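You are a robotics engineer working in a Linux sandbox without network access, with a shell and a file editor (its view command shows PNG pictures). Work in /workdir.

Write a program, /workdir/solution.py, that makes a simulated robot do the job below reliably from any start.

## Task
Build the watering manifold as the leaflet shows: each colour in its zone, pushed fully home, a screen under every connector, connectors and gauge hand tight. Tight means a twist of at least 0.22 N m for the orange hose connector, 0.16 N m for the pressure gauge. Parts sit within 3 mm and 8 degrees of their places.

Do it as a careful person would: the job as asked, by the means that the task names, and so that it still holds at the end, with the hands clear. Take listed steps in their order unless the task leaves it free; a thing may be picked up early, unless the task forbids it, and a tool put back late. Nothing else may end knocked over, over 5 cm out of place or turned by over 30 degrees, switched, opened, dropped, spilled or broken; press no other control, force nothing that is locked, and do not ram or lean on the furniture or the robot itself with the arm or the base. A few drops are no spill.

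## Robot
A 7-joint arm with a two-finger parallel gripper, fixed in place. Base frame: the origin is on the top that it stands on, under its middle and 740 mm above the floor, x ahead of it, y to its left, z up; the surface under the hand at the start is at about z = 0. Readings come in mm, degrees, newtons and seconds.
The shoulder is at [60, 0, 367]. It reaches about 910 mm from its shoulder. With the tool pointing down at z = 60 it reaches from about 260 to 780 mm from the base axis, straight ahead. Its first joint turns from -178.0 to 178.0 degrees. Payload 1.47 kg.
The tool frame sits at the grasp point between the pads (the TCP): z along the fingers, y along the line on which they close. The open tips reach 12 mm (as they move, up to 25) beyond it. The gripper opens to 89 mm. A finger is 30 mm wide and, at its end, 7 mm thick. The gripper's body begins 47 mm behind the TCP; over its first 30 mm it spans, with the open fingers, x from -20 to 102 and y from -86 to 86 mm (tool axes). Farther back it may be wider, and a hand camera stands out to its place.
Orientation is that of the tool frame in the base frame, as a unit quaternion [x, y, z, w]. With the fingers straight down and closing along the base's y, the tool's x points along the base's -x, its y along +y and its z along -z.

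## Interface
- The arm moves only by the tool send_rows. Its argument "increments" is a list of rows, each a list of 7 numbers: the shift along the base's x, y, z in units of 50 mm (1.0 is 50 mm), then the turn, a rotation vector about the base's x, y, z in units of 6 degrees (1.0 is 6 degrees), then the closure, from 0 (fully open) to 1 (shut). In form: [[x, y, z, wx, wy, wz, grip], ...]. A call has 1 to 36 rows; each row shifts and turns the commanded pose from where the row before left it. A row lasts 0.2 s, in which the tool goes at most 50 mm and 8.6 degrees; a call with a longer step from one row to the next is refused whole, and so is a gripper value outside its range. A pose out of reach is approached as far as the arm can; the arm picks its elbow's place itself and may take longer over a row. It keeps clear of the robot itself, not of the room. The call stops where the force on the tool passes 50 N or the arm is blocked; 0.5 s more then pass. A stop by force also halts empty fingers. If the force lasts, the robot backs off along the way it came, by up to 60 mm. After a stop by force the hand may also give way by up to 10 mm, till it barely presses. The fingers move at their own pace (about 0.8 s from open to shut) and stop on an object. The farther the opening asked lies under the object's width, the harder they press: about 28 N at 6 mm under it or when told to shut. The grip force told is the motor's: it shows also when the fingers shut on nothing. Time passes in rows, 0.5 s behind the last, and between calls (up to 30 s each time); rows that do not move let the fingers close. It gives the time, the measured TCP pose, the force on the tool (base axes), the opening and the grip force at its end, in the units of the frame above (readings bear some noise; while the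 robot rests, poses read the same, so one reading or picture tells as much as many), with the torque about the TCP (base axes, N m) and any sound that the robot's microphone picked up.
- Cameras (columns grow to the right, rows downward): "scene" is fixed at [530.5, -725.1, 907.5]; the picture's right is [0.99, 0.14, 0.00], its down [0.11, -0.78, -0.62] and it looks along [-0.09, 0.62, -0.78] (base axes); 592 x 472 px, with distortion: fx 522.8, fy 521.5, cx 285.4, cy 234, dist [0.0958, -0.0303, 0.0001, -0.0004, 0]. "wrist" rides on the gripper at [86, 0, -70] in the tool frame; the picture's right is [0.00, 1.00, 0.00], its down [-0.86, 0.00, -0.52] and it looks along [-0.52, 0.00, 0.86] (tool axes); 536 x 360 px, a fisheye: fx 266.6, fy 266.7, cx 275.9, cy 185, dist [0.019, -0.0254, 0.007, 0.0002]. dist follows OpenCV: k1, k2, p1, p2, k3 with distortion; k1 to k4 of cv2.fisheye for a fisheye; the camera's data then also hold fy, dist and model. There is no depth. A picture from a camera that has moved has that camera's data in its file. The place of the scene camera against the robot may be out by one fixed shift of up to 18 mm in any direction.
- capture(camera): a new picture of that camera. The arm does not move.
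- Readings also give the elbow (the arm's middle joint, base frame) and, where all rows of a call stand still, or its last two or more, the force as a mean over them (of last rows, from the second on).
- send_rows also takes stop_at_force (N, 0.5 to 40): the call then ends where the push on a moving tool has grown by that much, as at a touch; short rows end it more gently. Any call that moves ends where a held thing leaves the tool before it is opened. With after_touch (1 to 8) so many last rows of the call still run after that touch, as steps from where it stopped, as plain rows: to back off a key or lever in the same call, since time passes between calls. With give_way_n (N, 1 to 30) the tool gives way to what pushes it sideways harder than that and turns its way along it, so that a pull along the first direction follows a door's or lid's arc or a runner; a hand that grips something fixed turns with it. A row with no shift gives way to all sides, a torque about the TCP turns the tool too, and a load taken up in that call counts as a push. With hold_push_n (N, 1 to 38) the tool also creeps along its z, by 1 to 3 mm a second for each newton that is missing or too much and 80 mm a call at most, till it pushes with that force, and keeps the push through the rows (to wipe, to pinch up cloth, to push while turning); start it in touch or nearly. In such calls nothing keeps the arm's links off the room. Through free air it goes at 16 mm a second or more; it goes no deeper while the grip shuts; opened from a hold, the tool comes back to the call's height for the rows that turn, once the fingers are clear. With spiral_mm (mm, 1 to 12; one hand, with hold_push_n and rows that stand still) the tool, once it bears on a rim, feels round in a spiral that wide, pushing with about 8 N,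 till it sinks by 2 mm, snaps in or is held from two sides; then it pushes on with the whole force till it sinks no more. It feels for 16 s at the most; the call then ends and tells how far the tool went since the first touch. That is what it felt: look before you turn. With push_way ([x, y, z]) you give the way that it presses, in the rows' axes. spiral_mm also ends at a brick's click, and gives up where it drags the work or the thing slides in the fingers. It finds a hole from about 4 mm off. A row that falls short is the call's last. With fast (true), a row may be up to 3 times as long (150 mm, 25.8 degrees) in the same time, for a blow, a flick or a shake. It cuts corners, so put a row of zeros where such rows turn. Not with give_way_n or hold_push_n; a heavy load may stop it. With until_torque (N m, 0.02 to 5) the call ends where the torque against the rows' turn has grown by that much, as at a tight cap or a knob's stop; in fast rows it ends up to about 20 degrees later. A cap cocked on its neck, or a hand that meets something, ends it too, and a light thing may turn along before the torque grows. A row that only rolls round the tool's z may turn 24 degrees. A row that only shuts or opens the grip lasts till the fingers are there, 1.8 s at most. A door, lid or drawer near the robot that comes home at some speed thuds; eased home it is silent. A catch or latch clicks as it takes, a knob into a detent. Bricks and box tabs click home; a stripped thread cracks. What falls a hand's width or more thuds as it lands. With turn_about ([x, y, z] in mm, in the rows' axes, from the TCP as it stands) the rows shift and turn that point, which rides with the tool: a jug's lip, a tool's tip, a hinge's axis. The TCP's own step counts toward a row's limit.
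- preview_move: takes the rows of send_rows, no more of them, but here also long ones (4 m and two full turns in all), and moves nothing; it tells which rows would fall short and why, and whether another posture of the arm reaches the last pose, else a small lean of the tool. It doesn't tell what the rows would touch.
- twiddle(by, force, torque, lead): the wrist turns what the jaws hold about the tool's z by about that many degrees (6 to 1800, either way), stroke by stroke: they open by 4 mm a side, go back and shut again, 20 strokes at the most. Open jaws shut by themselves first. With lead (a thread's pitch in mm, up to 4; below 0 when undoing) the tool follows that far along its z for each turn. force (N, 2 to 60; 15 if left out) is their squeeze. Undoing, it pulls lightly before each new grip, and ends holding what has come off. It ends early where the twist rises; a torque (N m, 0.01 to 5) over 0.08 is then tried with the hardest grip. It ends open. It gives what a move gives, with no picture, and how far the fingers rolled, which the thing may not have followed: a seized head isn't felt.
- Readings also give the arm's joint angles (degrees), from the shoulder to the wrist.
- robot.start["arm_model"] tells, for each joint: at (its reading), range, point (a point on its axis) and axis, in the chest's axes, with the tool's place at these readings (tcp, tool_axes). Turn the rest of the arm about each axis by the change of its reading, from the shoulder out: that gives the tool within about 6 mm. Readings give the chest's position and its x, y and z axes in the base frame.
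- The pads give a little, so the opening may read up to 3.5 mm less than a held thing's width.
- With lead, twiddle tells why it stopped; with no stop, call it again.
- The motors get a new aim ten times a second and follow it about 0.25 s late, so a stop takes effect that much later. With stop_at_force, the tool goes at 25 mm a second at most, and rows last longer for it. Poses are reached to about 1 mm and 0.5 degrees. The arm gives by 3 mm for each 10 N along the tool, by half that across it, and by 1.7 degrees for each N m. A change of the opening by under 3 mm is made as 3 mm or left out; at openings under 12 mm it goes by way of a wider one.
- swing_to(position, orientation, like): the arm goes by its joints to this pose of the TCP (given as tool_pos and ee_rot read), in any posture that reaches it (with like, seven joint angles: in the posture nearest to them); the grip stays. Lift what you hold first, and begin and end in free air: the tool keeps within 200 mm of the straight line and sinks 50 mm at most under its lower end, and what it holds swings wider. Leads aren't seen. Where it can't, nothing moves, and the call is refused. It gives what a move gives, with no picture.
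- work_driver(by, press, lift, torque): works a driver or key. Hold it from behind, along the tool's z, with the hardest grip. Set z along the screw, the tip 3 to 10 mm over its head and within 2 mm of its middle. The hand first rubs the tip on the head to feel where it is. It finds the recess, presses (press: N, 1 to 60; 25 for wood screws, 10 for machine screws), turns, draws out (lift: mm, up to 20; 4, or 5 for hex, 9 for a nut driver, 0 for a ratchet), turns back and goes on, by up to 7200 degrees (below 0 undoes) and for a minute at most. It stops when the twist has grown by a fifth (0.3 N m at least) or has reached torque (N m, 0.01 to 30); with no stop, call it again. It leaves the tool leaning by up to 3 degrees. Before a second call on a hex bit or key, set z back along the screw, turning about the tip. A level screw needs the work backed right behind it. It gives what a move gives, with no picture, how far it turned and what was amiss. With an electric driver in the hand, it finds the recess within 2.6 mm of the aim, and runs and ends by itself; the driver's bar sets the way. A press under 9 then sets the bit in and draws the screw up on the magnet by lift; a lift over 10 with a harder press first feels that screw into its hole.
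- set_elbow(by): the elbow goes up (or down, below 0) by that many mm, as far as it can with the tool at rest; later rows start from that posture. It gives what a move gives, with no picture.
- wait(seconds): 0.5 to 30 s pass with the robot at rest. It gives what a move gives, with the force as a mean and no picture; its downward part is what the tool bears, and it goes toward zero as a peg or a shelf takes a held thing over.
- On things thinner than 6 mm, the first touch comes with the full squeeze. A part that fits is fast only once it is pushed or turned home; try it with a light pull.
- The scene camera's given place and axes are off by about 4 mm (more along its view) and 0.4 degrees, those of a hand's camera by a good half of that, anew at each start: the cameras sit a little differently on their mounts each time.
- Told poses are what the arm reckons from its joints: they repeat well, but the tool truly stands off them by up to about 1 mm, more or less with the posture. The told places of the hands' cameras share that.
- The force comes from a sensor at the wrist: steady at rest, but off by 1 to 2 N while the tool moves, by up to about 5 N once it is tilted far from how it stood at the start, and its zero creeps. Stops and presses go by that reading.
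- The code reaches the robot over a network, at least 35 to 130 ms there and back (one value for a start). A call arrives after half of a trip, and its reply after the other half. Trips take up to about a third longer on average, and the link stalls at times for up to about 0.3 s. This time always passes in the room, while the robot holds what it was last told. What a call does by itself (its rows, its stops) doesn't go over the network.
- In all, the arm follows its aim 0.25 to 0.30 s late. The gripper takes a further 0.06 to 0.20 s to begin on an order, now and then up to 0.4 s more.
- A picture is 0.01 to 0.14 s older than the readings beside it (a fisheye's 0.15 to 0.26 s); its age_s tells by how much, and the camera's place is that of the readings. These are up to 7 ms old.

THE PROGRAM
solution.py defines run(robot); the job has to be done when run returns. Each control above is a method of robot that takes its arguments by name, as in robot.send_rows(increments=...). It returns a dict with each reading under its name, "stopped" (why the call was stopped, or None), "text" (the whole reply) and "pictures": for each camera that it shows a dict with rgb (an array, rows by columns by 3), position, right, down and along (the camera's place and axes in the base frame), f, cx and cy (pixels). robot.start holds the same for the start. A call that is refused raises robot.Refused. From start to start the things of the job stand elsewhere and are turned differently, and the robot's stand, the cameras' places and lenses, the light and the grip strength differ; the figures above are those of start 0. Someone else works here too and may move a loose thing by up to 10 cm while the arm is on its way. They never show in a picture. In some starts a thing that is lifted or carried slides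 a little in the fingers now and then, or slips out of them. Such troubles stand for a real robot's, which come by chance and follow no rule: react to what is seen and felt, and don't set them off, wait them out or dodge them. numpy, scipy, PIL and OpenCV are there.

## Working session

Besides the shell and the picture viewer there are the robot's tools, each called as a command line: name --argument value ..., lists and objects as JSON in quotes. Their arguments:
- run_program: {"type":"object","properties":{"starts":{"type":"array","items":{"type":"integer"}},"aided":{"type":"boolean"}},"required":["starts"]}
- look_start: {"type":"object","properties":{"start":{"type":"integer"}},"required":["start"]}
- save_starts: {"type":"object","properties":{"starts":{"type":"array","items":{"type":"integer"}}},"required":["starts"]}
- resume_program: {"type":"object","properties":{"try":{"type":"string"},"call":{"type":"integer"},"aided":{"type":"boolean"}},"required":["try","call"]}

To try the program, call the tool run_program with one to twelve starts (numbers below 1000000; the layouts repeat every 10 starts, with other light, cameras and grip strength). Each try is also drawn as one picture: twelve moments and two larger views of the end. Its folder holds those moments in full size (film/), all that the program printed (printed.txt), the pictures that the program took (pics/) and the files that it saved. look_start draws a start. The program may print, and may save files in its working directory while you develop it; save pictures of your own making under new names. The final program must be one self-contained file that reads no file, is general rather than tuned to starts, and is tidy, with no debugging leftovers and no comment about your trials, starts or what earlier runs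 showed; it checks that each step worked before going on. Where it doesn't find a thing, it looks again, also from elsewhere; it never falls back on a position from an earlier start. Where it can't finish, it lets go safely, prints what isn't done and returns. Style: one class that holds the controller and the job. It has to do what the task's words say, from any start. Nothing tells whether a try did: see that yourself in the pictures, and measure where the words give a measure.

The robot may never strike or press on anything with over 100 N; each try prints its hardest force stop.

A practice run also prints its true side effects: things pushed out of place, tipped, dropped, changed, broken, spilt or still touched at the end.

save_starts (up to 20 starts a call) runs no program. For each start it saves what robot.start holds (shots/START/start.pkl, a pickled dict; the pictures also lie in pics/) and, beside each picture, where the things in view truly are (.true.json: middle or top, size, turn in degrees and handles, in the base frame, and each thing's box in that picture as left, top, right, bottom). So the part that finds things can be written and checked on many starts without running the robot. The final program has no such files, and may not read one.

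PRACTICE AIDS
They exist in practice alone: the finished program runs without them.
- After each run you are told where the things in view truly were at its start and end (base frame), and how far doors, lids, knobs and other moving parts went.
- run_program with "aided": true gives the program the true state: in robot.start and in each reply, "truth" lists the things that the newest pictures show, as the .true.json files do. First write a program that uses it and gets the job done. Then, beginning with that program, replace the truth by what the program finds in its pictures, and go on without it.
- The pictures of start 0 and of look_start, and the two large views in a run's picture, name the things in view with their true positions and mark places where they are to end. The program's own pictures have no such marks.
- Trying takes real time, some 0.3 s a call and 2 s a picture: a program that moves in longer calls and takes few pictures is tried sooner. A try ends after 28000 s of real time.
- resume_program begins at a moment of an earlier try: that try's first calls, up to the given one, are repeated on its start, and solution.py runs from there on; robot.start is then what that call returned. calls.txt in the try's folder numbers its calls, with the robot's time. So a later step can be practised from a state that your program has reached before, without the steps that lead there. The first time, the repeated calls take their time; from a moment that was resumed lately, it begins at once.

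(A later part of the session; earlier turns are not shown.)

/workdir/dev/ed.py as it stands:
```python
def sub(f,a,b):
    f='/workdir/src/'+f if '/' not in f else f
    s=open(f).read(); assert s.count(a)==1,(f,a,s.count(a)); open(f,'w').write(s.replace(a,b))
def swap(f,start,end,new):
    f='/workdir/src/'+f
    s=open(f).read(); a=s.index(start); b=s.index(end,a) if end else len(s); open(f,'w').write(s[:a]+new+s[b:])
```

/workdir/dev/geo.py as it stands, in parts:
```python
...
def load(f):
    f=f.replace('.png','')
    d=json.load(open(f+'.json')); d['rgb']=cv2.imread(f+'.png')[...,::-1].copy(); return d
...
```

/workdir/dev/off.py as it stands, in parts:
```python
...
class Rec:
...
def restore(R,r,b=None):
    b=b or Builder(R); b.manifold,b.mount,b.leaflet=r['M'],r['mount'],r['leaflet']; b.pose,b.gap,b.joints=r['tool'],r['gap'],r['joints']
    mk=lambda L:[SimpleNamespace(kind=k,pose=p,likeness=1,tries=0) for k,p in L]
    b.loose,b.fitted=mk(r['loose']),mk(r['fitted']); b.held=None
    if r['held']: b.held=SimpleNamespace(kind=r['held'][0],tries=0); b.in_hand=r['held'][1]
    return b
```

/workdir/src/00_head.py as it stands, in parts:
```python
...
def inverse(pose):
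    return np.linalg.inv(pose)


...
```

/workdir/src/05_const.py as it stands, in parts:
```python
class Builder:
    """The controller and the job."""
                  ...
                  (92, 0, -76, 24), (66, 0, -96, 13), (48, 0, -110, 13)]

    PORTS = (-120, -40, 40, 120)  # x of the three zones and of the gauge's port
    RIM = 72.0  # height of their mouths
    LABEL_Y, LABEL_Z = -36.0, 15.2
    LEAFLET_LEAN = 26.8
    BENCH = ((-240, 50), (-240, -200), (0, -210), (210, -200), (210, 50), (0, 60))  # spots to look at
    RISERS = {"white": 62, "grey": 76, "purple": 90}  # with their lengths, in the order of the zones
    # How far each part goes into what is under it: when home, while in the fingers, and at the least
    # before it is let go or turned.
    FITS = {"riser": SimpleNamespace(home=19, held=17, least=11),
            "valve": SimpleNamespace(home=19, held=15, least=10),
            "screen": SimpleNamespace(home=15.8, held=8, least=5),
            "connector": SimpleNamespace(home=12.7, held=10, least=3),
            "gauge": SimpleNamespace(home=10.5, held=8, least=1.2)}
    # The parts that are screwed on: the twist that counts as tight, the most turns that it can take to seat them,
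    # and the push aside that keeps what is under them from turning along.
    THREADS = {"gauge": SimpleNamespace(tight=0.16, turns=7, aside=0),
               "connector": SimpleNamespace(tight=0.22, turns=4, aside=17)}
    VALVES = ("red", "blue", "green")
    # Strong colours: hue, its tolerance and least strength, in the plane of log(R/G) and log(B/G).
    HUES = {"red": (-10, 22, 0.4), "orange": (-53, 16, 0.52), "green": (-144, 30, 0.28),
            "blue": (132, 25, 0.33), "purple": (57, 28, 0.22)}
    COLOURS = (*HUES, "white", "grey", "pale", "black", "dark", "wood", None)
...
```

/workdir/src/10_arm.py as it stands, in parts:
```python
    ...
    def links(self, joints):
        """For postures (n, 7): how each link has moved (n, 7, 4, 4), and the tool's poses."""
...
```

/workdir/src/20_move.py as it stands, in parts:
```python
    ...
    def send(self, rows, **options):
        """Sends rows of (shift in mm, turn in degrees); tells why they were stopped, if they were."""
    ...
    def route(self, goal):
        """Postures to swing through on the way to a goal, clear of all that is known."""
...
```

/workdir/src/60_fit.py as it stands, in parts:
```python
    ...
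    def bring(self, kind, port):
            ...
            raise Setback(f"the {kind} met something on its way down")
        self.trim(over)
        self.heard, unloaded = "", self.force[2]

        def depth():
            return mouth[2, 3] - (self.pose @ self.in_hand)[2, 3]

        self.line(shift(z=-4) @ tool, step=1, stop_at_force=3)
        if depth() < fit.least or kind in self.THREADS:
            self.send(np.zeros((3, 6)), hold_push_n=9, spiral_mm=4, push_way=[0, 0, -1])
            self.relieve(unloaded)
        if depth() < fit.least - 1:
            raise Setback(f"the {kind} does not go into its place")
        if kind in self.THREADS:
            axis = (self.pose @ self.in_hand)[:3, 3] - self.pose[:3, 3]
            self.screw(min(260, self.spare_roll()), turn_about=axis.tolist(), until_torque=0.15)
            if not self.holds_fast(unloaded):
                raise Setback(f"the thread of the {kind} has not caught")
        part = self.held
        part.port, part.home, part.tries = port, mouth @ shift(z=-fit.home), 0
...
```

View /workdir/v/a.png

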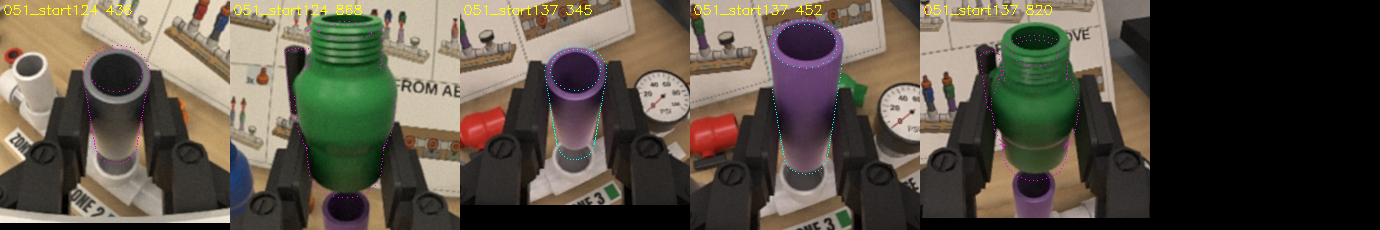

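```bash
cd /workdir/dev; export OMP_NUM_THREADS=1 OPENBLAS_NUM_THREADS=1; python3 - <<'EOF'
from ed import *
swap('05_const.py','    # How far each part goes','    # The parts that are screwed','''    # How far each part goes into what is under it: when home, while in the fingers, and at the least
    # before it is let go or turned; and the push that takes it that far.
    FITS = {"riser": SimpleNamespace(home=19, held=17, least=10, push=9),
            "valve": SimpleNamespace(home=19, held=15, least=7, push=13),
            "screen": SimpleNamespace(home=15.8, held=8, least=4, push=9),
            "connector": SimpleNamespace(home=12.7, held=10, least=2, push=9),
            "gauge": SimpleNamespace(home=10.5, held=8, least=0.2, push=9)}
''')
sub('60_fit.py','''        if depth() < fit.least or kind in self.THREADS:
            self.send(np.zeros((3, 6)), hold_push_n=9,''','''        if depth() < max(fit.least + 1, fit.held - 6) or kind in self.THREADS:
            self.send(np.zeros((3, 6)), hold_push_n=fit.push,''')
sub('60_fit.py','if depth() < fit.least - 1:','if depth() < fit.least:')
EOF
cat > t41.py <<'EOF'
from off import *
f='/workdir/v/carries.pkl'
if not os.path.exists(f):
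    C=[]
    for d in sorted(glob.glob('/workdir/runs/051_*')+glob.glob('/workdir/runs/050_*')):
        R=Rec(d+'/rec.pkl'); st={k:v for k,v in R.start.items() if k!='pictures'}; st['pictures']={'wrist':R.start['pictures']['wrist']}
        C.append((st,[(a['joints'],dict(r,pic=None,truth=None)) for a,r in zip(R.rec,R.rec[1:]) if r['held']]))
    pickle.dump(C,open(f,'wb'))
out=[]; t0=time.time()
for st,L in pickle.load(open(f,'rb')):
    R=SimpleNamespace(start=st); b=Builder(R)
    for q0,r in L:
        restore(R,r,b); b.joints=q0
        try: path=[q0]+b.route(r['joints'])
        except Setback: out.append([np.nan]*5); continue
        Q=np.vstack([a+np.linspace(0,1,int(np.abs(c-a).max()/3)+2)[:,None]*(c-a) for a,c in zip(path,path[1:])])
        P=(inverse(b.manifold)@b.links(Q)[1])[:,:3,3]
        edge=np.minimum(np.minimum(328-np.abs(P[:,0]+38),P[:,1]+433),131-P[:,1])
        out.append([len(path)-1,len(Q),P[:,2].max()-max(P[0,2],P[-1,2]),np.mean(edge<min(30,edge[0]-10)),P[:,2].mean()])
out=np.array(out); print(len(out),'fail',np.isnan(out[:,0]).sum(),'t %.2f'%((time.time()-t0)/len(out)))
print('legs,len,over,off,meanz: mean',np.nanmean(out,0),'\n p90',np.nanpercentile(out,90,axis=0),'max',np.nanmax(out,0),'direct',np.mean(out[:,0]==1), 'off direct',np.nanmean(out[out[:,0]==1,3]))
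EOF
python3 t41.py
```

```text
138 fail 0 t 0.34
legs,len,over,off,meanz: mean [  2.09  50.47  90.02   0.03 193.71] 
 p90 [  3.    80.3  187.91   0.01 242.02] max [  3.   102.   354.26   0.61 282.37] direct 0.021739130434782608 off direct 0.0
```

```bash
cd /workdir && cat dev/mk.sh && dev/mk.sh && wc -l solution.py && cat src/00_head* src/05_const* src/08_init* src/10_arm*
```

```text
#!/bin/bash
cd /workdir; cat src/*.py $@ > solution.py; python3 -m py_compile solution.py && python3 -m pyflakes solution.py 2>/dev/null | head; wc -l solution.py
1624 solution.py
1624 solution.py
"""Builds the three-zone watering manifold: gauge and risers, valves, screens, connectors.

Lengths are in mm and angles in degrees. A pose is a 4 x 4 matrix in the base frame.
A part's own z axis runs from its lower end to its upper end, as it is to be fitted;
a valve's x axis points to its handle. The manifold's frame lies on the table under
its middle: x from zone 1 to the gauge, y away from the labels, z up.
"""
from types import SimpleNamespace

import cv2
import numpy as np
from scipy.optimize import least_squares
from scipy.sparse.csgraph import dijkstra
from scipy.spatial.transform import Rotation

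X, Y, Z = np.eye(3)


def unit(v):
    v = np.asarray(v, float)
    return v / np.maximum(np.linalg.norm(v, axis=-1, keepdims=True), 1e-9)


def shift(x=0.0, y=0.0, z=0.0):
    """The pose of a shift; arrays give arrays of poses, here and below."""
    place = np.stack(np.broadcast_arrays(x, y, z), -1)
    pose = np.zeros(place.shape[:-1] + (4, 4)) + np.eye(4)
    pose[..., :3, 3] = place
    return pose


def turn(axis, degrees=1.0):
    spin = np.asarray(axis, float) * np.asarray(degrees, float)[..., None]
    pose = np.zeros(spin.shape[:-1] + (4, 4)) + np.eye(4)
    pose[..., :3, :3] = Rotation.from_rotvec(spin.reshape(-1, 3), degrees=True).as_matrix().reshape(spin.shape + (3,))
    return pose


def moved(pose, centre, twists):
    """A pose after shifts, and turns about a centre, given as (..., 6)."""
    twists = np.asarray(twists, float)
    return shift(*np.moveaxis(centre + twists[..., :3], -1, 0)) @ turn(twists[..., 3:]) @ shift(*-centre) @ pose


def apply(pose, points):
    points = np.asarray(points, float)
    origin = pose[..., :3, 3] if points.ndim == 1 else pose[..., None, :3, 3]
    return points @ np.swapaxes(pose[..., :3, :3], -1, -2) + origin


def inverse(pose):
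    return np.linalg.inv(pose)


def angle(a, b):
    return np.degrees(np.arccos(np.clip(np.sum(unit(a) * unit(b), axis=-1), -1, 1)))


def heading(v):
    return np.degrees(np.arctan2(v[1], v[0]))


def wrap(degrees):
    return (degrees + 180) % 360 - 180


def grid(*ranges):
    """All combinations of the values, as one flat array for each range."""
    return [a.ravel() for a in np.meshgrid(*ranges, indexing="ij")]


def hand(place, azimuth, lean=0.0):
    """Tool pose at a place: fingers down, or leaning to point along the azimuth, the camera behind them."""
    return shift(*place) @ turn(Z, azimuth) @ turn(Y, 180 - np.asarray(lean))


class Setback(Exception):
    """A step did not work out; it may be tried again."""


class Builder:
    """The controller and the job."""

    FULL_GAP = 88.8
    # Balls that enclose the arm's links with all joints at zero: link, centre from the chest, radius.
    ARM_BALLS = [(1, 60, 0, -90, 60), (1, 60, 0, -10, 62),
                 (2, 60, 70, 10, 65), (2, 60, 65, 100, 65), (2, 60, 30, 180, 70), (3, 80, 5, 260, 65),
                 (4, 112, 20, 293, 60), (4, 112, -70, 293, 62), (4, 45, -70, 365, 65), (4, 35, 0, 385, 58),
                 (4, 35, 0, 445, 54), (5, 35, -5, 495, 52), (5, 35, -60, 565, 42), (5, 35, -48, 635, 52),
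                 (5, 35, 15, 635, 52), (6, -41, 0, 632, 52), (6, -41, 0, 685, 46)]
    # The same for the gripper's body and its camera, in the tool frame.
    HAND_BALLS = [(0, 0, -170, 46), (0, -12, -135, 41), (0, 12, -135, 41), (2, -22, -100, 37), (2, 22, -100, 37),
                  (4, -32, -66, 26), (4, 0, -66, 26), (4, 32, -66, 26), (-36, 0, -88, 24), (-36, 0, -104, 24),
                  (92, 0, -76, 24), (66, 0, -96, 13), (48, 0, -110, 13)]

    PORTS = (-120, -40, 40, 120)  # x of the three zones and of the gauge's port
    RIM = 72.0  # height of their mouths
    LABEL_Y, LABEL_Z = -36.0, 15.2
    LEAFLET_LEAN = 26.8
    BENCH = ((-240, 50), (-240, -200), (0, -210), (210, -200), (210, 50), (0, 60))  # spots to look at
    RISERS = {"white": 62, "grey": 76, "purple": 90}  # with their lengths, in the order of the zones
    # How far each part goes into what is under it: when home, while in the fingers, and at the least
    # before it is let go or turned; and the push that takes it that far.
    FITS = {"riser": SimpleNamespace(home=19, held=17, least=10, push=9),
            "valve": SimpleNamespace(home=19, held=15, least=7, push=13),
            "screen": SimpleNamespace(home=15.8, held=8, least=4, push=9),
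            "connector": SimpleNamespace(home=12.7, held=10, least=2, push=9),
            "gauge": SimpleNamespace(home=10.5, held=8, least=0.2, push=9)}
    # The parts that are screwed on: the twist that counts as tight, the most turns that it can take to seat them,
    # and the push aside that keeps what is under them from turning along.
    THREADS = {"gauge": SimpleNamespace(tight=0.16, turns=7, aside=0),
               "connector": SimpleNamespace(tight=0.22, turns=4, aside=17)}
    VALVES = ("red", "blue", "green")
    # Strong colours: hue, its tolerance and least strength, in the plane of log(R/G) and log(B/G).
    HUES = {"red": (-10, 22, 0.4), "orange": (-53, 16, 0.52), "green": (-144, 30, 0.28),
            "blue": (132, 25, 0.33), "purple": (57, 28, 0.22)}
    COLOURS = (*HUES, "white", "grey", "pale", "black", "dark", "wood", None)
    # Lightness and two contrasts of colour, from R, G and B.
    CHANNELS = np.array([[0.2, 0.2, 0.2], [1, -1, 0], [0.5, 0.5, -1]], np.float32).T

    def __init__(self, robot):
        self.robot, self.random = robot, np.random.default_rng(0)
        self.learn_arm()
        self.learn_shapes()
        self.loose, self.fitted = [], []
        self.held = self.in_hand = self.width = None  # the part in the fingers, its pose in the tool frame, its width
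        self.retreat = None  # where the hand draws back to, while it is among things
        self.tops = {}  # for risers that have been tried the wrong way up: where their upper ends point
        self.misses = []  # poses of the tool at which a grasp failed
        self.heard = ""
        self.note(robot.start)
        self.aim, self.closure = self.pose.copy(), float(np.clip(1 - self.gap / self.FULL_GAP, 0, 1))
        self.camera = inverse(self.pose) @ self.view(robot.start["pictures"]["wrist"]).told
        self.mount = np.eye(4)  # how the hand's camera truly sits, against its told place
        self.manifold = self.leaflet = None

    # ---------------------------------------------------------------- the arm's geometry

    def learn_arm(self):
        """Takes the joints' axes, and the tool's pose, back to where all joints read zero."""
        model = self.robot.start["arm_model"]
        chest = shift(*self.robot.start["chest position"])
        points, axes = apply(chest, model["point"]), unit(model["axis"])
        tool = shift(*apply(chest, model["tcp"]))
        tool[:3, :3] = Rotation.from_matrix(np.array(model["tool_axes"]).T).as_matrix()
        for j in range(6, -1, -1):
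            undo = shift(*points[j]) @ turn(axes[j], -model["at"][j]) @ shift(*-points[j])
            points[j:], axes[j:], tool = apply(undo, points[j:]), axes[j:] @ undo[:3, :3].T, undo @ tool
        self.joint_points, self.joint_axes, self.tool_at_zero = points, axes, tool
        self.low, self.high = np.array(model["range"], float).T
        balls = np.array(self.ARM_BALLS, float)
        self.ball_link, self.ball_radius = balls[:, 0].astype(int) - 1, balls[:, 4]
        self.ball_centre = apply(chest, balls[:, 1:4])

    def links(self, joints):
        """For postures (n, 7): how each link has moved (n, 7, 4, 4), and the tool's poses."""
        a = np.radians(joints)[:, :, None, None]
        cross = np.cross(np.eye(3), self.joint_axes[:, None, :])
        moves = np.zeros((len(joints), 7, 4, 4))
        moves[..., :3, :3] = np.eye(3) + np.sin(a) * cross + (1 - np.cos(a)) * (cross @ cross)
        moves[..., :3, 3] = self.joint_points - (moves[..., :3, :3] @ self.joint_points[..., None])[..., 0]
        moves[..., 3, 3] = 1
        for j in range(1, 7):
            moves[:, j] = moves[:, j - 1] @ moves[:, j]
        return moves, moves[:, 6] @ self.tool_at_zero

    def jacobian(self, moves, tools):
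        """The tool's shift (in units of 300 mm) and turn for a turn of each joint."""
        axes = (moves[..., :3, :3] @ self.joint_axes[..., None])[..., 0]
        points = (moves[..., :3, :3] @ self.joint_points[..., None])[..., 0] + moves[..., :3, 3]
        return np.concatenate([np.cross(axes, tools[:, None, :3, 3] - points) / 300, axes], 2).transpose(0, 2, 1)

    def solve(self, poses, seeds, steps=40, settle=True):
        """Postures near the seeds that reach the poses, and which of them do."""
        joints = np.array(seeds, float)
        middle, half = (self.low + self.high) / 2, (self.high - self.low) / 2
        for step in range(steps + 1):
            moves, tools = self.links(joints)
            spin = Rotation.from_matrix(poses[:, :3, :3] @ tools[:, :3, :3].transpose(0, 2, 1)).as_rotvec()
            error = np.hstack([(poses[:, :3, 3] - tools[:, :3, 3]) / 300, spin])
            if step == steps:
                return joints, np.abs(error).max(1) < 1e-3
            jac = self.jacobian(moves, tools)
            drift = -0.25 * ((joints - middle) / half) ** 7 * (settle and step < steps - 6)
            error = error / np.maximum(1, 2 * np.linalg.norm(error, axis=1, keepdims=True))
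            wanted = error[..., None] - jac @ drift[..., None]
            change = jac.transpose(0, 2, 1) @ np.linalg.solve(jac @ jac.transpose(0, 2, 1) + 1e-3 * np.eye(6), wanted)
            change = np.degrees(change[..., 0] + drift)
            change /= np.maximum(1, np.abs(change).max(1, keepdims=True) / 30)
            joints = np.clip(joints + change, self.low + 2, self.high - 2)

    def spare_reach(self, tools):
        """How much longer the arm is than it has to be for each pose of the tool."""
        shoulder, elbow, wrist = self.joint_points[[1, 3, 5]]
        aside, _, behind = apply(inverse(self.tool_at_zero), wrist)
        x, y, z = np.moveaxis(((shoulder - tools[..., None, :3, 3]) @ tools[..., :3, :3])[..., 0, :], -1, 0)
        length = np.linalg.norm(elbow - shoulder) + np.linalg.norm(wrist - elbow)
        return length - np.hypot(np.hypot(x, y) - abs(aside), z - behind)

    @staticmethod
    def tip(gap):
        """How far the fingertips reach beyond the TCP at an opening."""
        return np.sqrt(55 ** 2 - (gap / 2 - 9) ** 2) - 29.9

    def finger_balls(self, gap):
        """Balls that fill the two fingers and their knuckles, in the tool frame."""
        tip, side = self.tip(gap), gap / 2
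        balls = [(x, side + r, tip - back, r) for back, r in ((3.5, 3.5), (11, 4), (20, 4.5), (30, 5.5))
                 for x in np.linspace(r - 15, 15 - r, 4)]
        balls += [(x, side + out, tip - 1, 1) for x in (-14, 14) for out in (1, 6)]
        balls += [(x, side + out, tip - back, 11) for out, back in ((14, 44), (27, 60)) for x in (-5, 5)]
        balls += [(0, (side + 61) / 2 + 8, (tip - 152) / 2, 16)]
        balls = np.array(balls, float)
        return np.vstack([balls, balls * [1, -1, 1, 1]])

    @staticmethod
    def solid(pose, half, radius=0.0):
        """A box about a pose, widened by a radius around its z axis: so also a cylinder."""
        return np.r_[inverse(pose)[:3].ravel(), half, radius]

    @staticmethod
    def distance(centres, radii, solids, most=60.0):
        """Least distance, up to a most, of sets of balls (n, m, 3) from the solids, for each set."""
        def gaps(points, solid):
            place = solid[:12].reshape(3, 4)
            out = np.abs(place[:, :3] @ points + place[:, 3:]) - solid[12:15, None]
            wide = np.hypot(np.maximum(out[0], 0), np.maximum(out[1], 0)) + np.minimum(np.maximum(out[0], out[1]), 0)
            wide -= solid[15]
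            return np.hypot(np.maximum(wide, 0), np.maximum(out[2], 0)) + np.minimum(np.maximum(wide, out[2]), 0)

        centres, nearest = centres.astype(np.float32), np.full(len(centres), most)
        middles = centres.mean(1)
        spans = (np.linalg.norm(centres - middles[:, None], axis=2) + radii).max(1)
        for solid in np.asarray(solids, np.float32):
            near = gaps(middles.T, solid) - spans < nearest
            if near.any():
                apart = gaps(centres[near].reshape(-1, 3).T, solid).reshape(near.sum(), -1) - radii
                nearest[near] = np.minimum(nearest[near], apart.min(1))
        return nearest

    def hand_room(self, poses, balls, solids, most=60.0):
        """Least distance from the solids of balls that ride with the tool, at each pose."""
        groups = np.sign(balls[:, 1]) * (balls[:, 3] < 12) * (1 + (balls[:, 3] > 6))
        rooms = [self.distance(apply(poses.reshape(-1, 4, 4), group[:, :3]), group[:, 3], solids, most)
                 for group in (balls[groups == k] for k in np.unique(groups))]
        return np.min(rooms, 0).reshape(poses.shape[:-2])

    def arm_balls(self, joints):
        """The centres of the arm's balls, and the tool's pose, in each posture."""
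        moves, tools = self.links(joints)
        moves = moves[:, self.ball_link]
        return (moves[..., :3, :3] @ self.ball_centre[..., None])[..., 0] + moves[..., :3, 3], tools

    def arm_room(self, joints, solids):
        """Least distance of the arm from the solids and from itself, in each posture."""
        arm, tools = self.arm_balls(joints)
        room = self.distance(arm[:, 3:], self.ball_radius[3:], solids)
        body = np.array(self.HAND_BALLS + [(0, -50, -30, 30), (0, 50, -30, 30)], float)
        centres = apply(tools, body[:, :3])
        for far, radii, near in ((centres, body[:, 3], slice(0, 12)),
                                 (arm[:, 12:], self.ball_radius[12:], slice(0, 5))):
            apart = np.linalg.norm(far[:, :, None] - arm[:, None, near], axis=3)
            room = np.minimum(room, (apart - radii[:, None] - self.ball_radius[near]).min((1, 2)) + 10)
        return room
```

```bash
cd /workdir && cat src/20_move* src/25_shapes*
```

```text
    # ---------------------------------------------------------------- moving

    def note(self, reply):
        """Keeps the readings of a reply."""
        self.pose = shift(*reply["tool_pos"])
        self.pose[:3, :3] = Rotation.from_quat(reply["ee_rot"]).as_matrix()
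        self.joints = np.array(reply["joint angles"], float)
        self.force = np.array(reply["contact_force"], float)
        self.twist = reply["torque"][2]
        self.gap = reply["finger_gap"]
        self.heard += str(reply.get("heard", ""))
        if self.held is not None and (self.gap < 4 or "left the tool" in str(reply["stopped"])):
            kind, self.held, self.aim = self.held.kind, None, self.pose.copy()
            raise Setback(f"the {kind} slipped out of the fingers")
        return reply

    def send(self, rows, **options):
        """Sends rows of (shift in mm, turn in degrees); tells why they were stopped, if they were."""
        rows = np.asarray(rows, float).reshape(-1, 6)
        for first in range(0, len(rows), 36):
            part = rows[first:first + 36]
            increments = [[*(row[:3] / 50).tolist(), *(row[3:] / 6).tolist(), self.closure] for row in part]
            reply = self.note(self.robot.send_rows(increments=increments, **options))
            for row in part:
                place = self.aim[:3, 3] + row[:3]
                self.aim = turn(row[3:]) @ self.aim
                self.aim[:3, 3] = place
            if reply["stopped"] or options.keys() - {"stop_at_force"} or np.abs(self.aim - self.pose).max() > 4:
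                self.aim = self.pose.copy()
            if reply["stopped"]:
                return reply["stopped"]
        return None

    @staticmethod
    def between(start, end):
        """The shift and turn from one pose to another."""
        spin = Rotation.from_matrix(end[:3, :3] @ start[:3, :3].T).as_rotvec(degrees=True)
        return np.r_[end[:3, 3] - start[:3, 3], spin]

    def line(self, *poses, step=35.0, **options):
        """Straight moves through the poses."""
        rows, last = [], self.aim
        for pose in poses:
            change = self.between(last, pose)
            count = int(max(np.linalg.norm(change[:3]) / step, np.linalg.norm(change[3:]) / min(7.5, step))) + 1
            rows += [change / count] * count
            last = pose
        return self.send(rows, **options)

    def glide(self, *poses, step=35.0):
        """Straight moves through free air."""
        stopped = self.line(*poses, step=step)
        if stopped:
            raise Setback(stopped)

    def trim(self, pose):
        """Takes up what the arm is left short of a pose that it was sent to."""
        for _ in range(2):
            change = self.between(self.pose, pose)
            if np.linalg.norm(change[:3]) < 0.45 and np.linalg.norm(change[3:]) < 0.35:
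                break
            self.send([np.clip(change, -4, 4)])
        self.aim = pose

    def open_to(self, gap):
        closure = float(np.clip(1 - gap / self.FULL_GAP, 0, 1))
        if closure != self.closure:
            self.closure = closure
            self.send(np.zeros((3, 6)))

    def riding(self, gap=None):
        """Balls for all that rides with the tool: body, fingers and the held part."""
        balls = [self.HAND_BALLS, self.finger_balls(self.gap if gap is None else gap)]
        if self.held is not None and gap is None:
            balls.append(self.part_balls(self.held.kind, self.in_hand))
        return np.vstack(balls)

    def follow(self, joints, ways):
        """The postures (n, m, 7) that the arm goes through along ways of poses (n, m, 4, 4), and which work."""
        track, good = [], np.ones(len(joints), bool)
        for k in range(ways.shape[1]):
            ahead, reached = self.solve(ways[:, k], joints, steps=6, settle=False)
            good &= reached & (np.abs(ahead - joints).max(1) < 25)
            joints = ahead
            track.append(joints)
        return np.stack(track, 1), good

    def strain(self, joints):
        """How awkward postures are: near the joints' limits, near a singularity, or twisted."""
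        margin = np.minimum(joints - self.low, self.high - joints)
        least = np.linalg.svd(self.jacobian(*self.links(joints)), compute_uv=False)[:, -1]
        return ((np.maximum(0, 30 - margin) / 12) ** 2).sum(1) + (np.maximum(0, 0.25 - least) / 0.09) ** 2 \
            + (joints[:, 2] / 80) ** 2 + (joints[:, 4] / 130) ** 4 + (np.minimum(0, joints[:, 1] + 30) / 40) ** 2

    def choose(self, ways, costs, start=None, count=40):
        """Of ways (n, m, 4, 4) that suit the hand, the one that suits the arm best: cost, index, first posture."""
        start = self.joints if start is None else start
        solids, best = self.solids(), None
        order = np.argsort(costs)
        order = order[np.isfinite(np.asarray(costs)[order])]
        for first in range(0, min(len(order), 12 * count), count):
            if best is not None and best[0] < costs[order[first]] + 2.5:
                break
            index = np.repeat(order[first:first + count], 12)
            wrist = ways[index, 0, :3, 3] - 250 * ways[index, 0, :3, 2] - self.joint_points[0]
            seeds = self.random.normal([0, 10, 0, 115, 0, 45, 0], [10, 20, 30, 20, 55, 45, 90], (len(index), 7))
            seeds[:, 0] += heading(wrist.T) - 0.7 * seeds[:, 2]
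            seeds[::12] = start
            joints, good = self.solve(ways[index, 0], np.clip(seeds, self.low + 15, self.high - 15))
            index, joints = index[good], joints[good]
            if not len(index):
                continue
            track, good = self.follow(joints, ways[index])
            flat = track.reshape(-1, 7)
            room = self.arm_room(flat, solids).reshape(len(index), -1).min(1)
            total = np.asarray(costs)[index] + self.strain(flat).reshape(len(index), -1).max(1) \
                + (np.maximum(0, 50 - room) / 20) ** 2 + np.linalg.norm(joints - start, axis=1) / 200
            total[~good | (room < 10)] = np.inf
            k = np.argmin(total)
            if np.isfinite(total[k]) and (best is None or total[k] < best[0]):
                best = total[k], index[k], joints[k]
        return best

    def go(self, ways, costs):
        """Swings to the start of the best of the ways, and returns that way."""
        for _ in range(3):  # the postures are tried at random
            best = self.choose(ways, costs)
            if best is not None:
                self.travel(best[2])
                return ways[best[1]]
        raise Setback("the arm cannot get there")

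    def route(self, goal):
        """Postures to swing through on the way to a goal, clear of all that is known."""
        solids, balls = self.solids(), self.riding()

        def room(joints):
            return np.minimum(self.arm_room(joints, solids), self.hand_room(self.links(joints)[1], balls, solids))

        ends = np.array([self.joints, goal])
        end_room, end_tools = room(ends), self.links(ends)[1]

        def clear(a, b, margin=40):
            joints = a + np.linspace(0, 1, int(np.abs(b - a).max() / 3) + 3)[:, None] * (b - a)
            away = np.abs(joints[:, None] - ends).max(2)
            return np.all(room(joints) >= np.minimum(margin, (end_room - 3 + margin / 80 * away).min(1)))

        if clear(*ends):
            return [goal]
        lifted = np.array([shift(z=z) @ tool for z in (60, 130, 220) for tool in end_tools])
        lifted = self.solve(lifted, np.tile(ends, (3, 1)), steps=15)[0]
        for spread, margin in ((15, 40), (30, 40), (55, 30), (20, 20), (40, 15), (60, 15)):
            picks = self.random.integers(0, 3, (2, 70))
            mix = self.random.random((70, 1))
            nodes = mix * lifted[2 * picks[0]] + (1 - mix) * lifted[2 * picks[1] + 1]
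            nodes[20:] += self.random.normal(0, spread, (50, 7))
            nodes = np.clip(nodes, self.low + 22, self.high - 22)
            close_by = ends[picks[0, :20] % 2] + self.random.normal(0, spread / 3, (20, 7))
            close_by = np.clip(close_by, self.low + 8, self.high - 8)
            nodes = np.vstack([nodes[self.strain(nodes) < 8], close_by[:20 * (margin < 40)]])
            nodes = np.vstack([ends, lifted, nodes[room(nodes) > margin + 10]])
            cost = np.linalg.norm(nodes[:, None] - nodes, axis=2) + 30
            checked = {}
            for _ in range(400):
                length, before = dijkstra(cost, indices=1, return_predecessors=True)
                if not np.isfinite(length[0]):
                    break
                path = [0]
                while path[-1] != 1:
                    path.append(before[path[-1]])
                for a, b in zip(path, path[1:]):
                    if (a, b) not in checked:
                        checked[a, b] = checked[b, a] = clear(nodes[a], nodes[b], margin)
                    if not checked[a, b]:
                        cost[a, b] = cost[b, a] = 0
                        break
                else:
                    return list(nodes[path[1:]])
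        raise Setback("no clear way for the arm")

    def travel(self, goal):
        """Swings the arm to a posture, and plans anew if it ends up in another one."""
        for _ in range(5):
            if all(self.swing_in_legs(posture) for posture in self.route(goal)):
                return
        raise Setback("the arm does not take the planned posture")

    def swing_in_legs(self, posture, depth=0):
        """Goes straight in the joints, in legs over which the tool neither bows out nor sinks far."""
        start, share = self.joints, np.linspace(0, 1, 9)[:, None]
        path = self.links(start + share * (posture - start))[1][:, :3, 3]
        bow = np.linalg.norm(path - path[0] - share * (path[-1] - path[0]), axis=1).max()
        sink = min(path[0, 2], path[-1, 2]) - path[:, 2].min()
        if np.abs(posture - start).max() < 110 and bow < 120 and sink < 25:
            try:
                return self.swing(posture)
            except self.robot.Refused:
                pass
        return depth < 4 and all(self.swing_in_legs(part, depth + 1) for part in ((start + posture) / 2, posture))

    def swing(self, posture):
        tool = self.links(posture[None])[1][0]
        reply = self.note(self.robot.swing_to(position=tool[:3, 3].tolist(), like=posture.tolist(),
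                                              orientation=Rotation.from_matrix(tool[:3, :3]).as_quat().tolist()))
        self.aim = self.pose.copy() if reply["stopped"] else tool
        if reply["stopped"]:
            raise Setback(reply["stopped"])
        return np.abs(self.joints - posture).max() < 20

    # ---------------------------------------------------------------- the things

    def shape(self, colour, height, bodies, grips, tilts, rolls=(0,)):
        """A kind of thing made of round bodies, each with the x of its axis and a profile.

        A profile runs from the middle below, up the wall, to the middle on top, as (radius, height,
        colour of the next stretch). Grips are stretches (from, to, radius) that the pads can hold.
        The thing can rest at each of the tilts, rolled about its axis by any of the rolls.
        """
        skin, cylinders, profiles = [], [], []
        for x, profile in bodies:
            corners = np.array([p[:2] for p in profile], float)
            colours = np.array([self.COLOURS.index(p[2]) for p in profile[:-1]])
            normals = unit(np.diff(corners, axis=0))[:, ::-1] * [1, -1]
            profiles.append(SimpleNamespace(x=x, corners=corners, colours=colours, normals=normals))
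            for a, b, (out, up), paint in zip(corners, corners[1:], normals, colours):
                area = np.pi * (a[0] + b[0]) * np.linalg.norm(b - a)
                count = max(int(area / (1.1 * corners[:, 0].max() + 6)), 8)
                r, s = (a + (np.arange(count)[:, None] + 0.5) / count * (b - a)).T
                cos, sin = np.cos(2.39996 * np.arange(count)), np.sin(2.39996 * np.arange(count))
                skin.append(np.stack(np.broadcast_arrays(x + r * cos, r * sin, s, out * cos, out * sin, up,
                                                         area * r / r.sum(), paint), 1))
                steps = np.linspace(a, b, int(abs(b[0] - a[0]) / 2) + 2) if b[1] > a[1] else []
                cylinders += [(x, p[1], q[1], max(p[0], q[0])) for p, q in zip(steps, steps[1:])]
        skin = np.vstack(skin)
        main = profiles[0]
        return SimpleNamespace(points=skin[:, :3], normals=skin[:, 3:6], areas=skin[:, 6],
                               colours=skin[:, 7].astype(int), colour=self.COLOURS.index(colour), height=height,
                               profiles=profiles, cylinders=cylinders, grips=grips, tilts=tilts, rolls=rolls,
                               length=main.corners[-1, 1], radius=main.corners[:, 0].max(),
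                               middle=np.average(skin[:, :3], 0, skin[:, 6]) * Z)

    def learn_shapes(self):
        shapes = self.shapes = {}
        for c, length in self.RISERS.items():
            tube = [(0, 0, None), (10.7, 0, c), (13.2, 0, c), (13.2, length, c), (10.7, length, None),
                    (0, length, None)]
            shapes[c + " riser"] = self.shape(c, 13, [(0, tube)], [(0, length, 13.3)], (90, 0))
        for c in self.VALVES:
            body = [(0, 0, None), (14.3, 0, c), (16.8, 0, c), (16.8, 19, c), (19.3, 26.7, c), (19.3, 40.3, c),
                    (14.4, 52.3, c), (12.7, 52.3, c), (12.7, 65.8, c), (9, 65.8, None), (0, 65.8, None)]
            handle = [(0, 18.3, "black"), (4.7, 18.3, "black"), (4.7, 50.4, "black"), (0, 50.4, None)]
            grips = [(0, 19, 16.8), (25, 42, 19.4), (53, 66, 13)]
            shapes[c + " valve"] = self.shape(c, 18, [(0, body), (29.5, handle)], grips, (90, 0, 180),
                                              (60, 100, 140, 180, 220, 260, 300))
            shapes[c + " valve"].cylinders.append((21.5, 28, 40.6, 6.3))  # the handle's stem
        c = "orange"
        nut = [(0, 0, None), (13, 0, c), (15.8, 0, c), (16.5, 1, c), (16.5, 15.4, c), (9.9, 17.3, c), (9.9, 22.2, c),
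               (7.7, 22.2, c), (7.7, 39, c), (6.8, 40.1, c), (4.2, 40.1, None), (0, 40.1, None)]
        shapes["connector"] = self.shape(c, 15, [(0, nut)], [(0, 15.5, 17.3), (23, 40, 8)], (0, 90, 111, 180))
        cone = [(0, 0, None), (3.6, 0, None), (7.7, 15.8, "red"), (12.2, 15.8, "red"), (12.2, 18.2, "red"),
                (7, 18.2, "black"), (0, 18.2, None)]
        shapes["screen"] = self.shape("red", 17, [(0, cone)], [(13, 18, 12.4), (2, 11, 6.5)], (0, 61, 180))
        c = "dark"
        case = [(0, 0, None), (6.5, 0, None), (6.5, 11, None), (8, 11, None), (8, 22.2, c), (23.7, 22.2, c),
                (23.7, 38, c), (24.9, 39, c), (24.9, 42.5, c), (22.9, 42.5, "pale"), (0, 42.5, None)]
        shapes["gauge"] = self.shape(c, 30, [(0, case)], [(22, 42.5, 24.7)], (0, 52, 90, 180))

    def rest(self, shape, tilt, roll=0.0):
        """The pose of a thing that rests at a tilt with its middle over the origin."""
        pose = turn(Y, tilt) @ turn(Z, roll) @ shift(*-shape.middle)
        return shift(z=-self.lowest(shape, pose)) @ pose

    @staticmethod
    def lowest(shape, pose):
        level = np.hypot(pose[2, 0], pose[2, 1])
        return min((pose[2, 3] + pose[2, 0] * p.x + pose[2, 2] * p.corners[:, 1] - level * p.corners[:, 0]).min()
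                   for p in shape.profiles)

    def part_solids(self, kind, pose):
        return [self.solid(pose @ shift(x, 0, (low + high) / 2), (0, 0, (high - low) / 2), radius)
                for x, low, high, radius in self.shapes[kind].cylinders]

    def part_balls(self, kind, pose):
        """Balls that fill a part."""
        return np.array([[*apply(pose, (x, 0, s)), radius] for x, low, high, radius in self.shapes[kind].cylinders
                         for s in np.linspace(low, high, int((high - low) / radius) + 3)[1:-1]])

    def fixtures(self):
        """What stands on the bench besides the parts and may hide them, as solids."""
        at, solid = self.manifold, self.solid
        things = [solid(at @ shift(z=35) @ turn(Y, 90), (0, 0, 187), 18.5)]
        things += [solid(at @ shift(x, 0, self.RIM / 2), (0, 0, self.RIM / 2), 17.5) for x in self.PORTS]
        things += [solid(at @ shift(x, self.LABEL_Y, 14), (31, 11, 1.2)) for x in self.PORTS]
        things += [solid(at @ shift(x, -120, 12.5), (0, 0, 12.5), 10.5) for x in (-100, -50, 0, 80)]
        leaflet = (at @ shift(0, 131), 240) if self.leaflet is None else (self.leaflet, 212)
        for foot, half in (leaflet, (at @ shift(-760, 150), 245)):  # the leaflet, and a chart like it
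            things.append(solid(foot @ turn(X, -self.LEAFLET_LEAN) @ shift(0, 3, 148), (half, 4, 150)))
            things.append(solid(foot @ shift(0, 100), (half, 96, 3)))
        return things + self.stand()

    def stand(self):
        """The robot's own plate, pedestal, pole and column."""
        return [self.solid(shift(0, 52, 85), (137, 185, 16)), self.solid(shift(z=35), (0, 0, 35), 135),
                self.solid(shift(-90, 180, 500), (0, 0, 500), 40), self.solid(shift(60, 0, 170), (0, 0, 70), 60)]

    def solids(self, *without):
        """All that the arm keeps clear of: table, wall, boards, tubes, what lies off the table, fixtures and parts."""
        if self.manifold is None:
            return self.stand() + [self.solid(shift(z=-500), (3e3, 3e3, 700))]
        at, solid = self.manifold, self.solid
        things = [solid(at @ shift(z=-500), (3e3, 3e3, 500)), solid(at @ shift(0, 850), (3e3, 500, 3e3)),
                  solid(at @ shift(0, 0, 7.5), (191, 51, 7.5)), solid(at @ shift(0, -120, 3), (136, 26, 3)),
                  solid(at @ shift(-390, 22, 6), (53, 175, 7)), solid(at @ shift(-770, 0, 38), (295, 150, 38)),
                  solid(at @ shift(1295), (1e3, 1e3, 2)), solid(at @ shift(1420), (1e3, 1e3, 45))]
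        for part in self.loose + self.fitted:
            if not any(part is other for other in without):
                things += self.part_solids(part.kind, part.pose)
        return things + self.fixtures()
```

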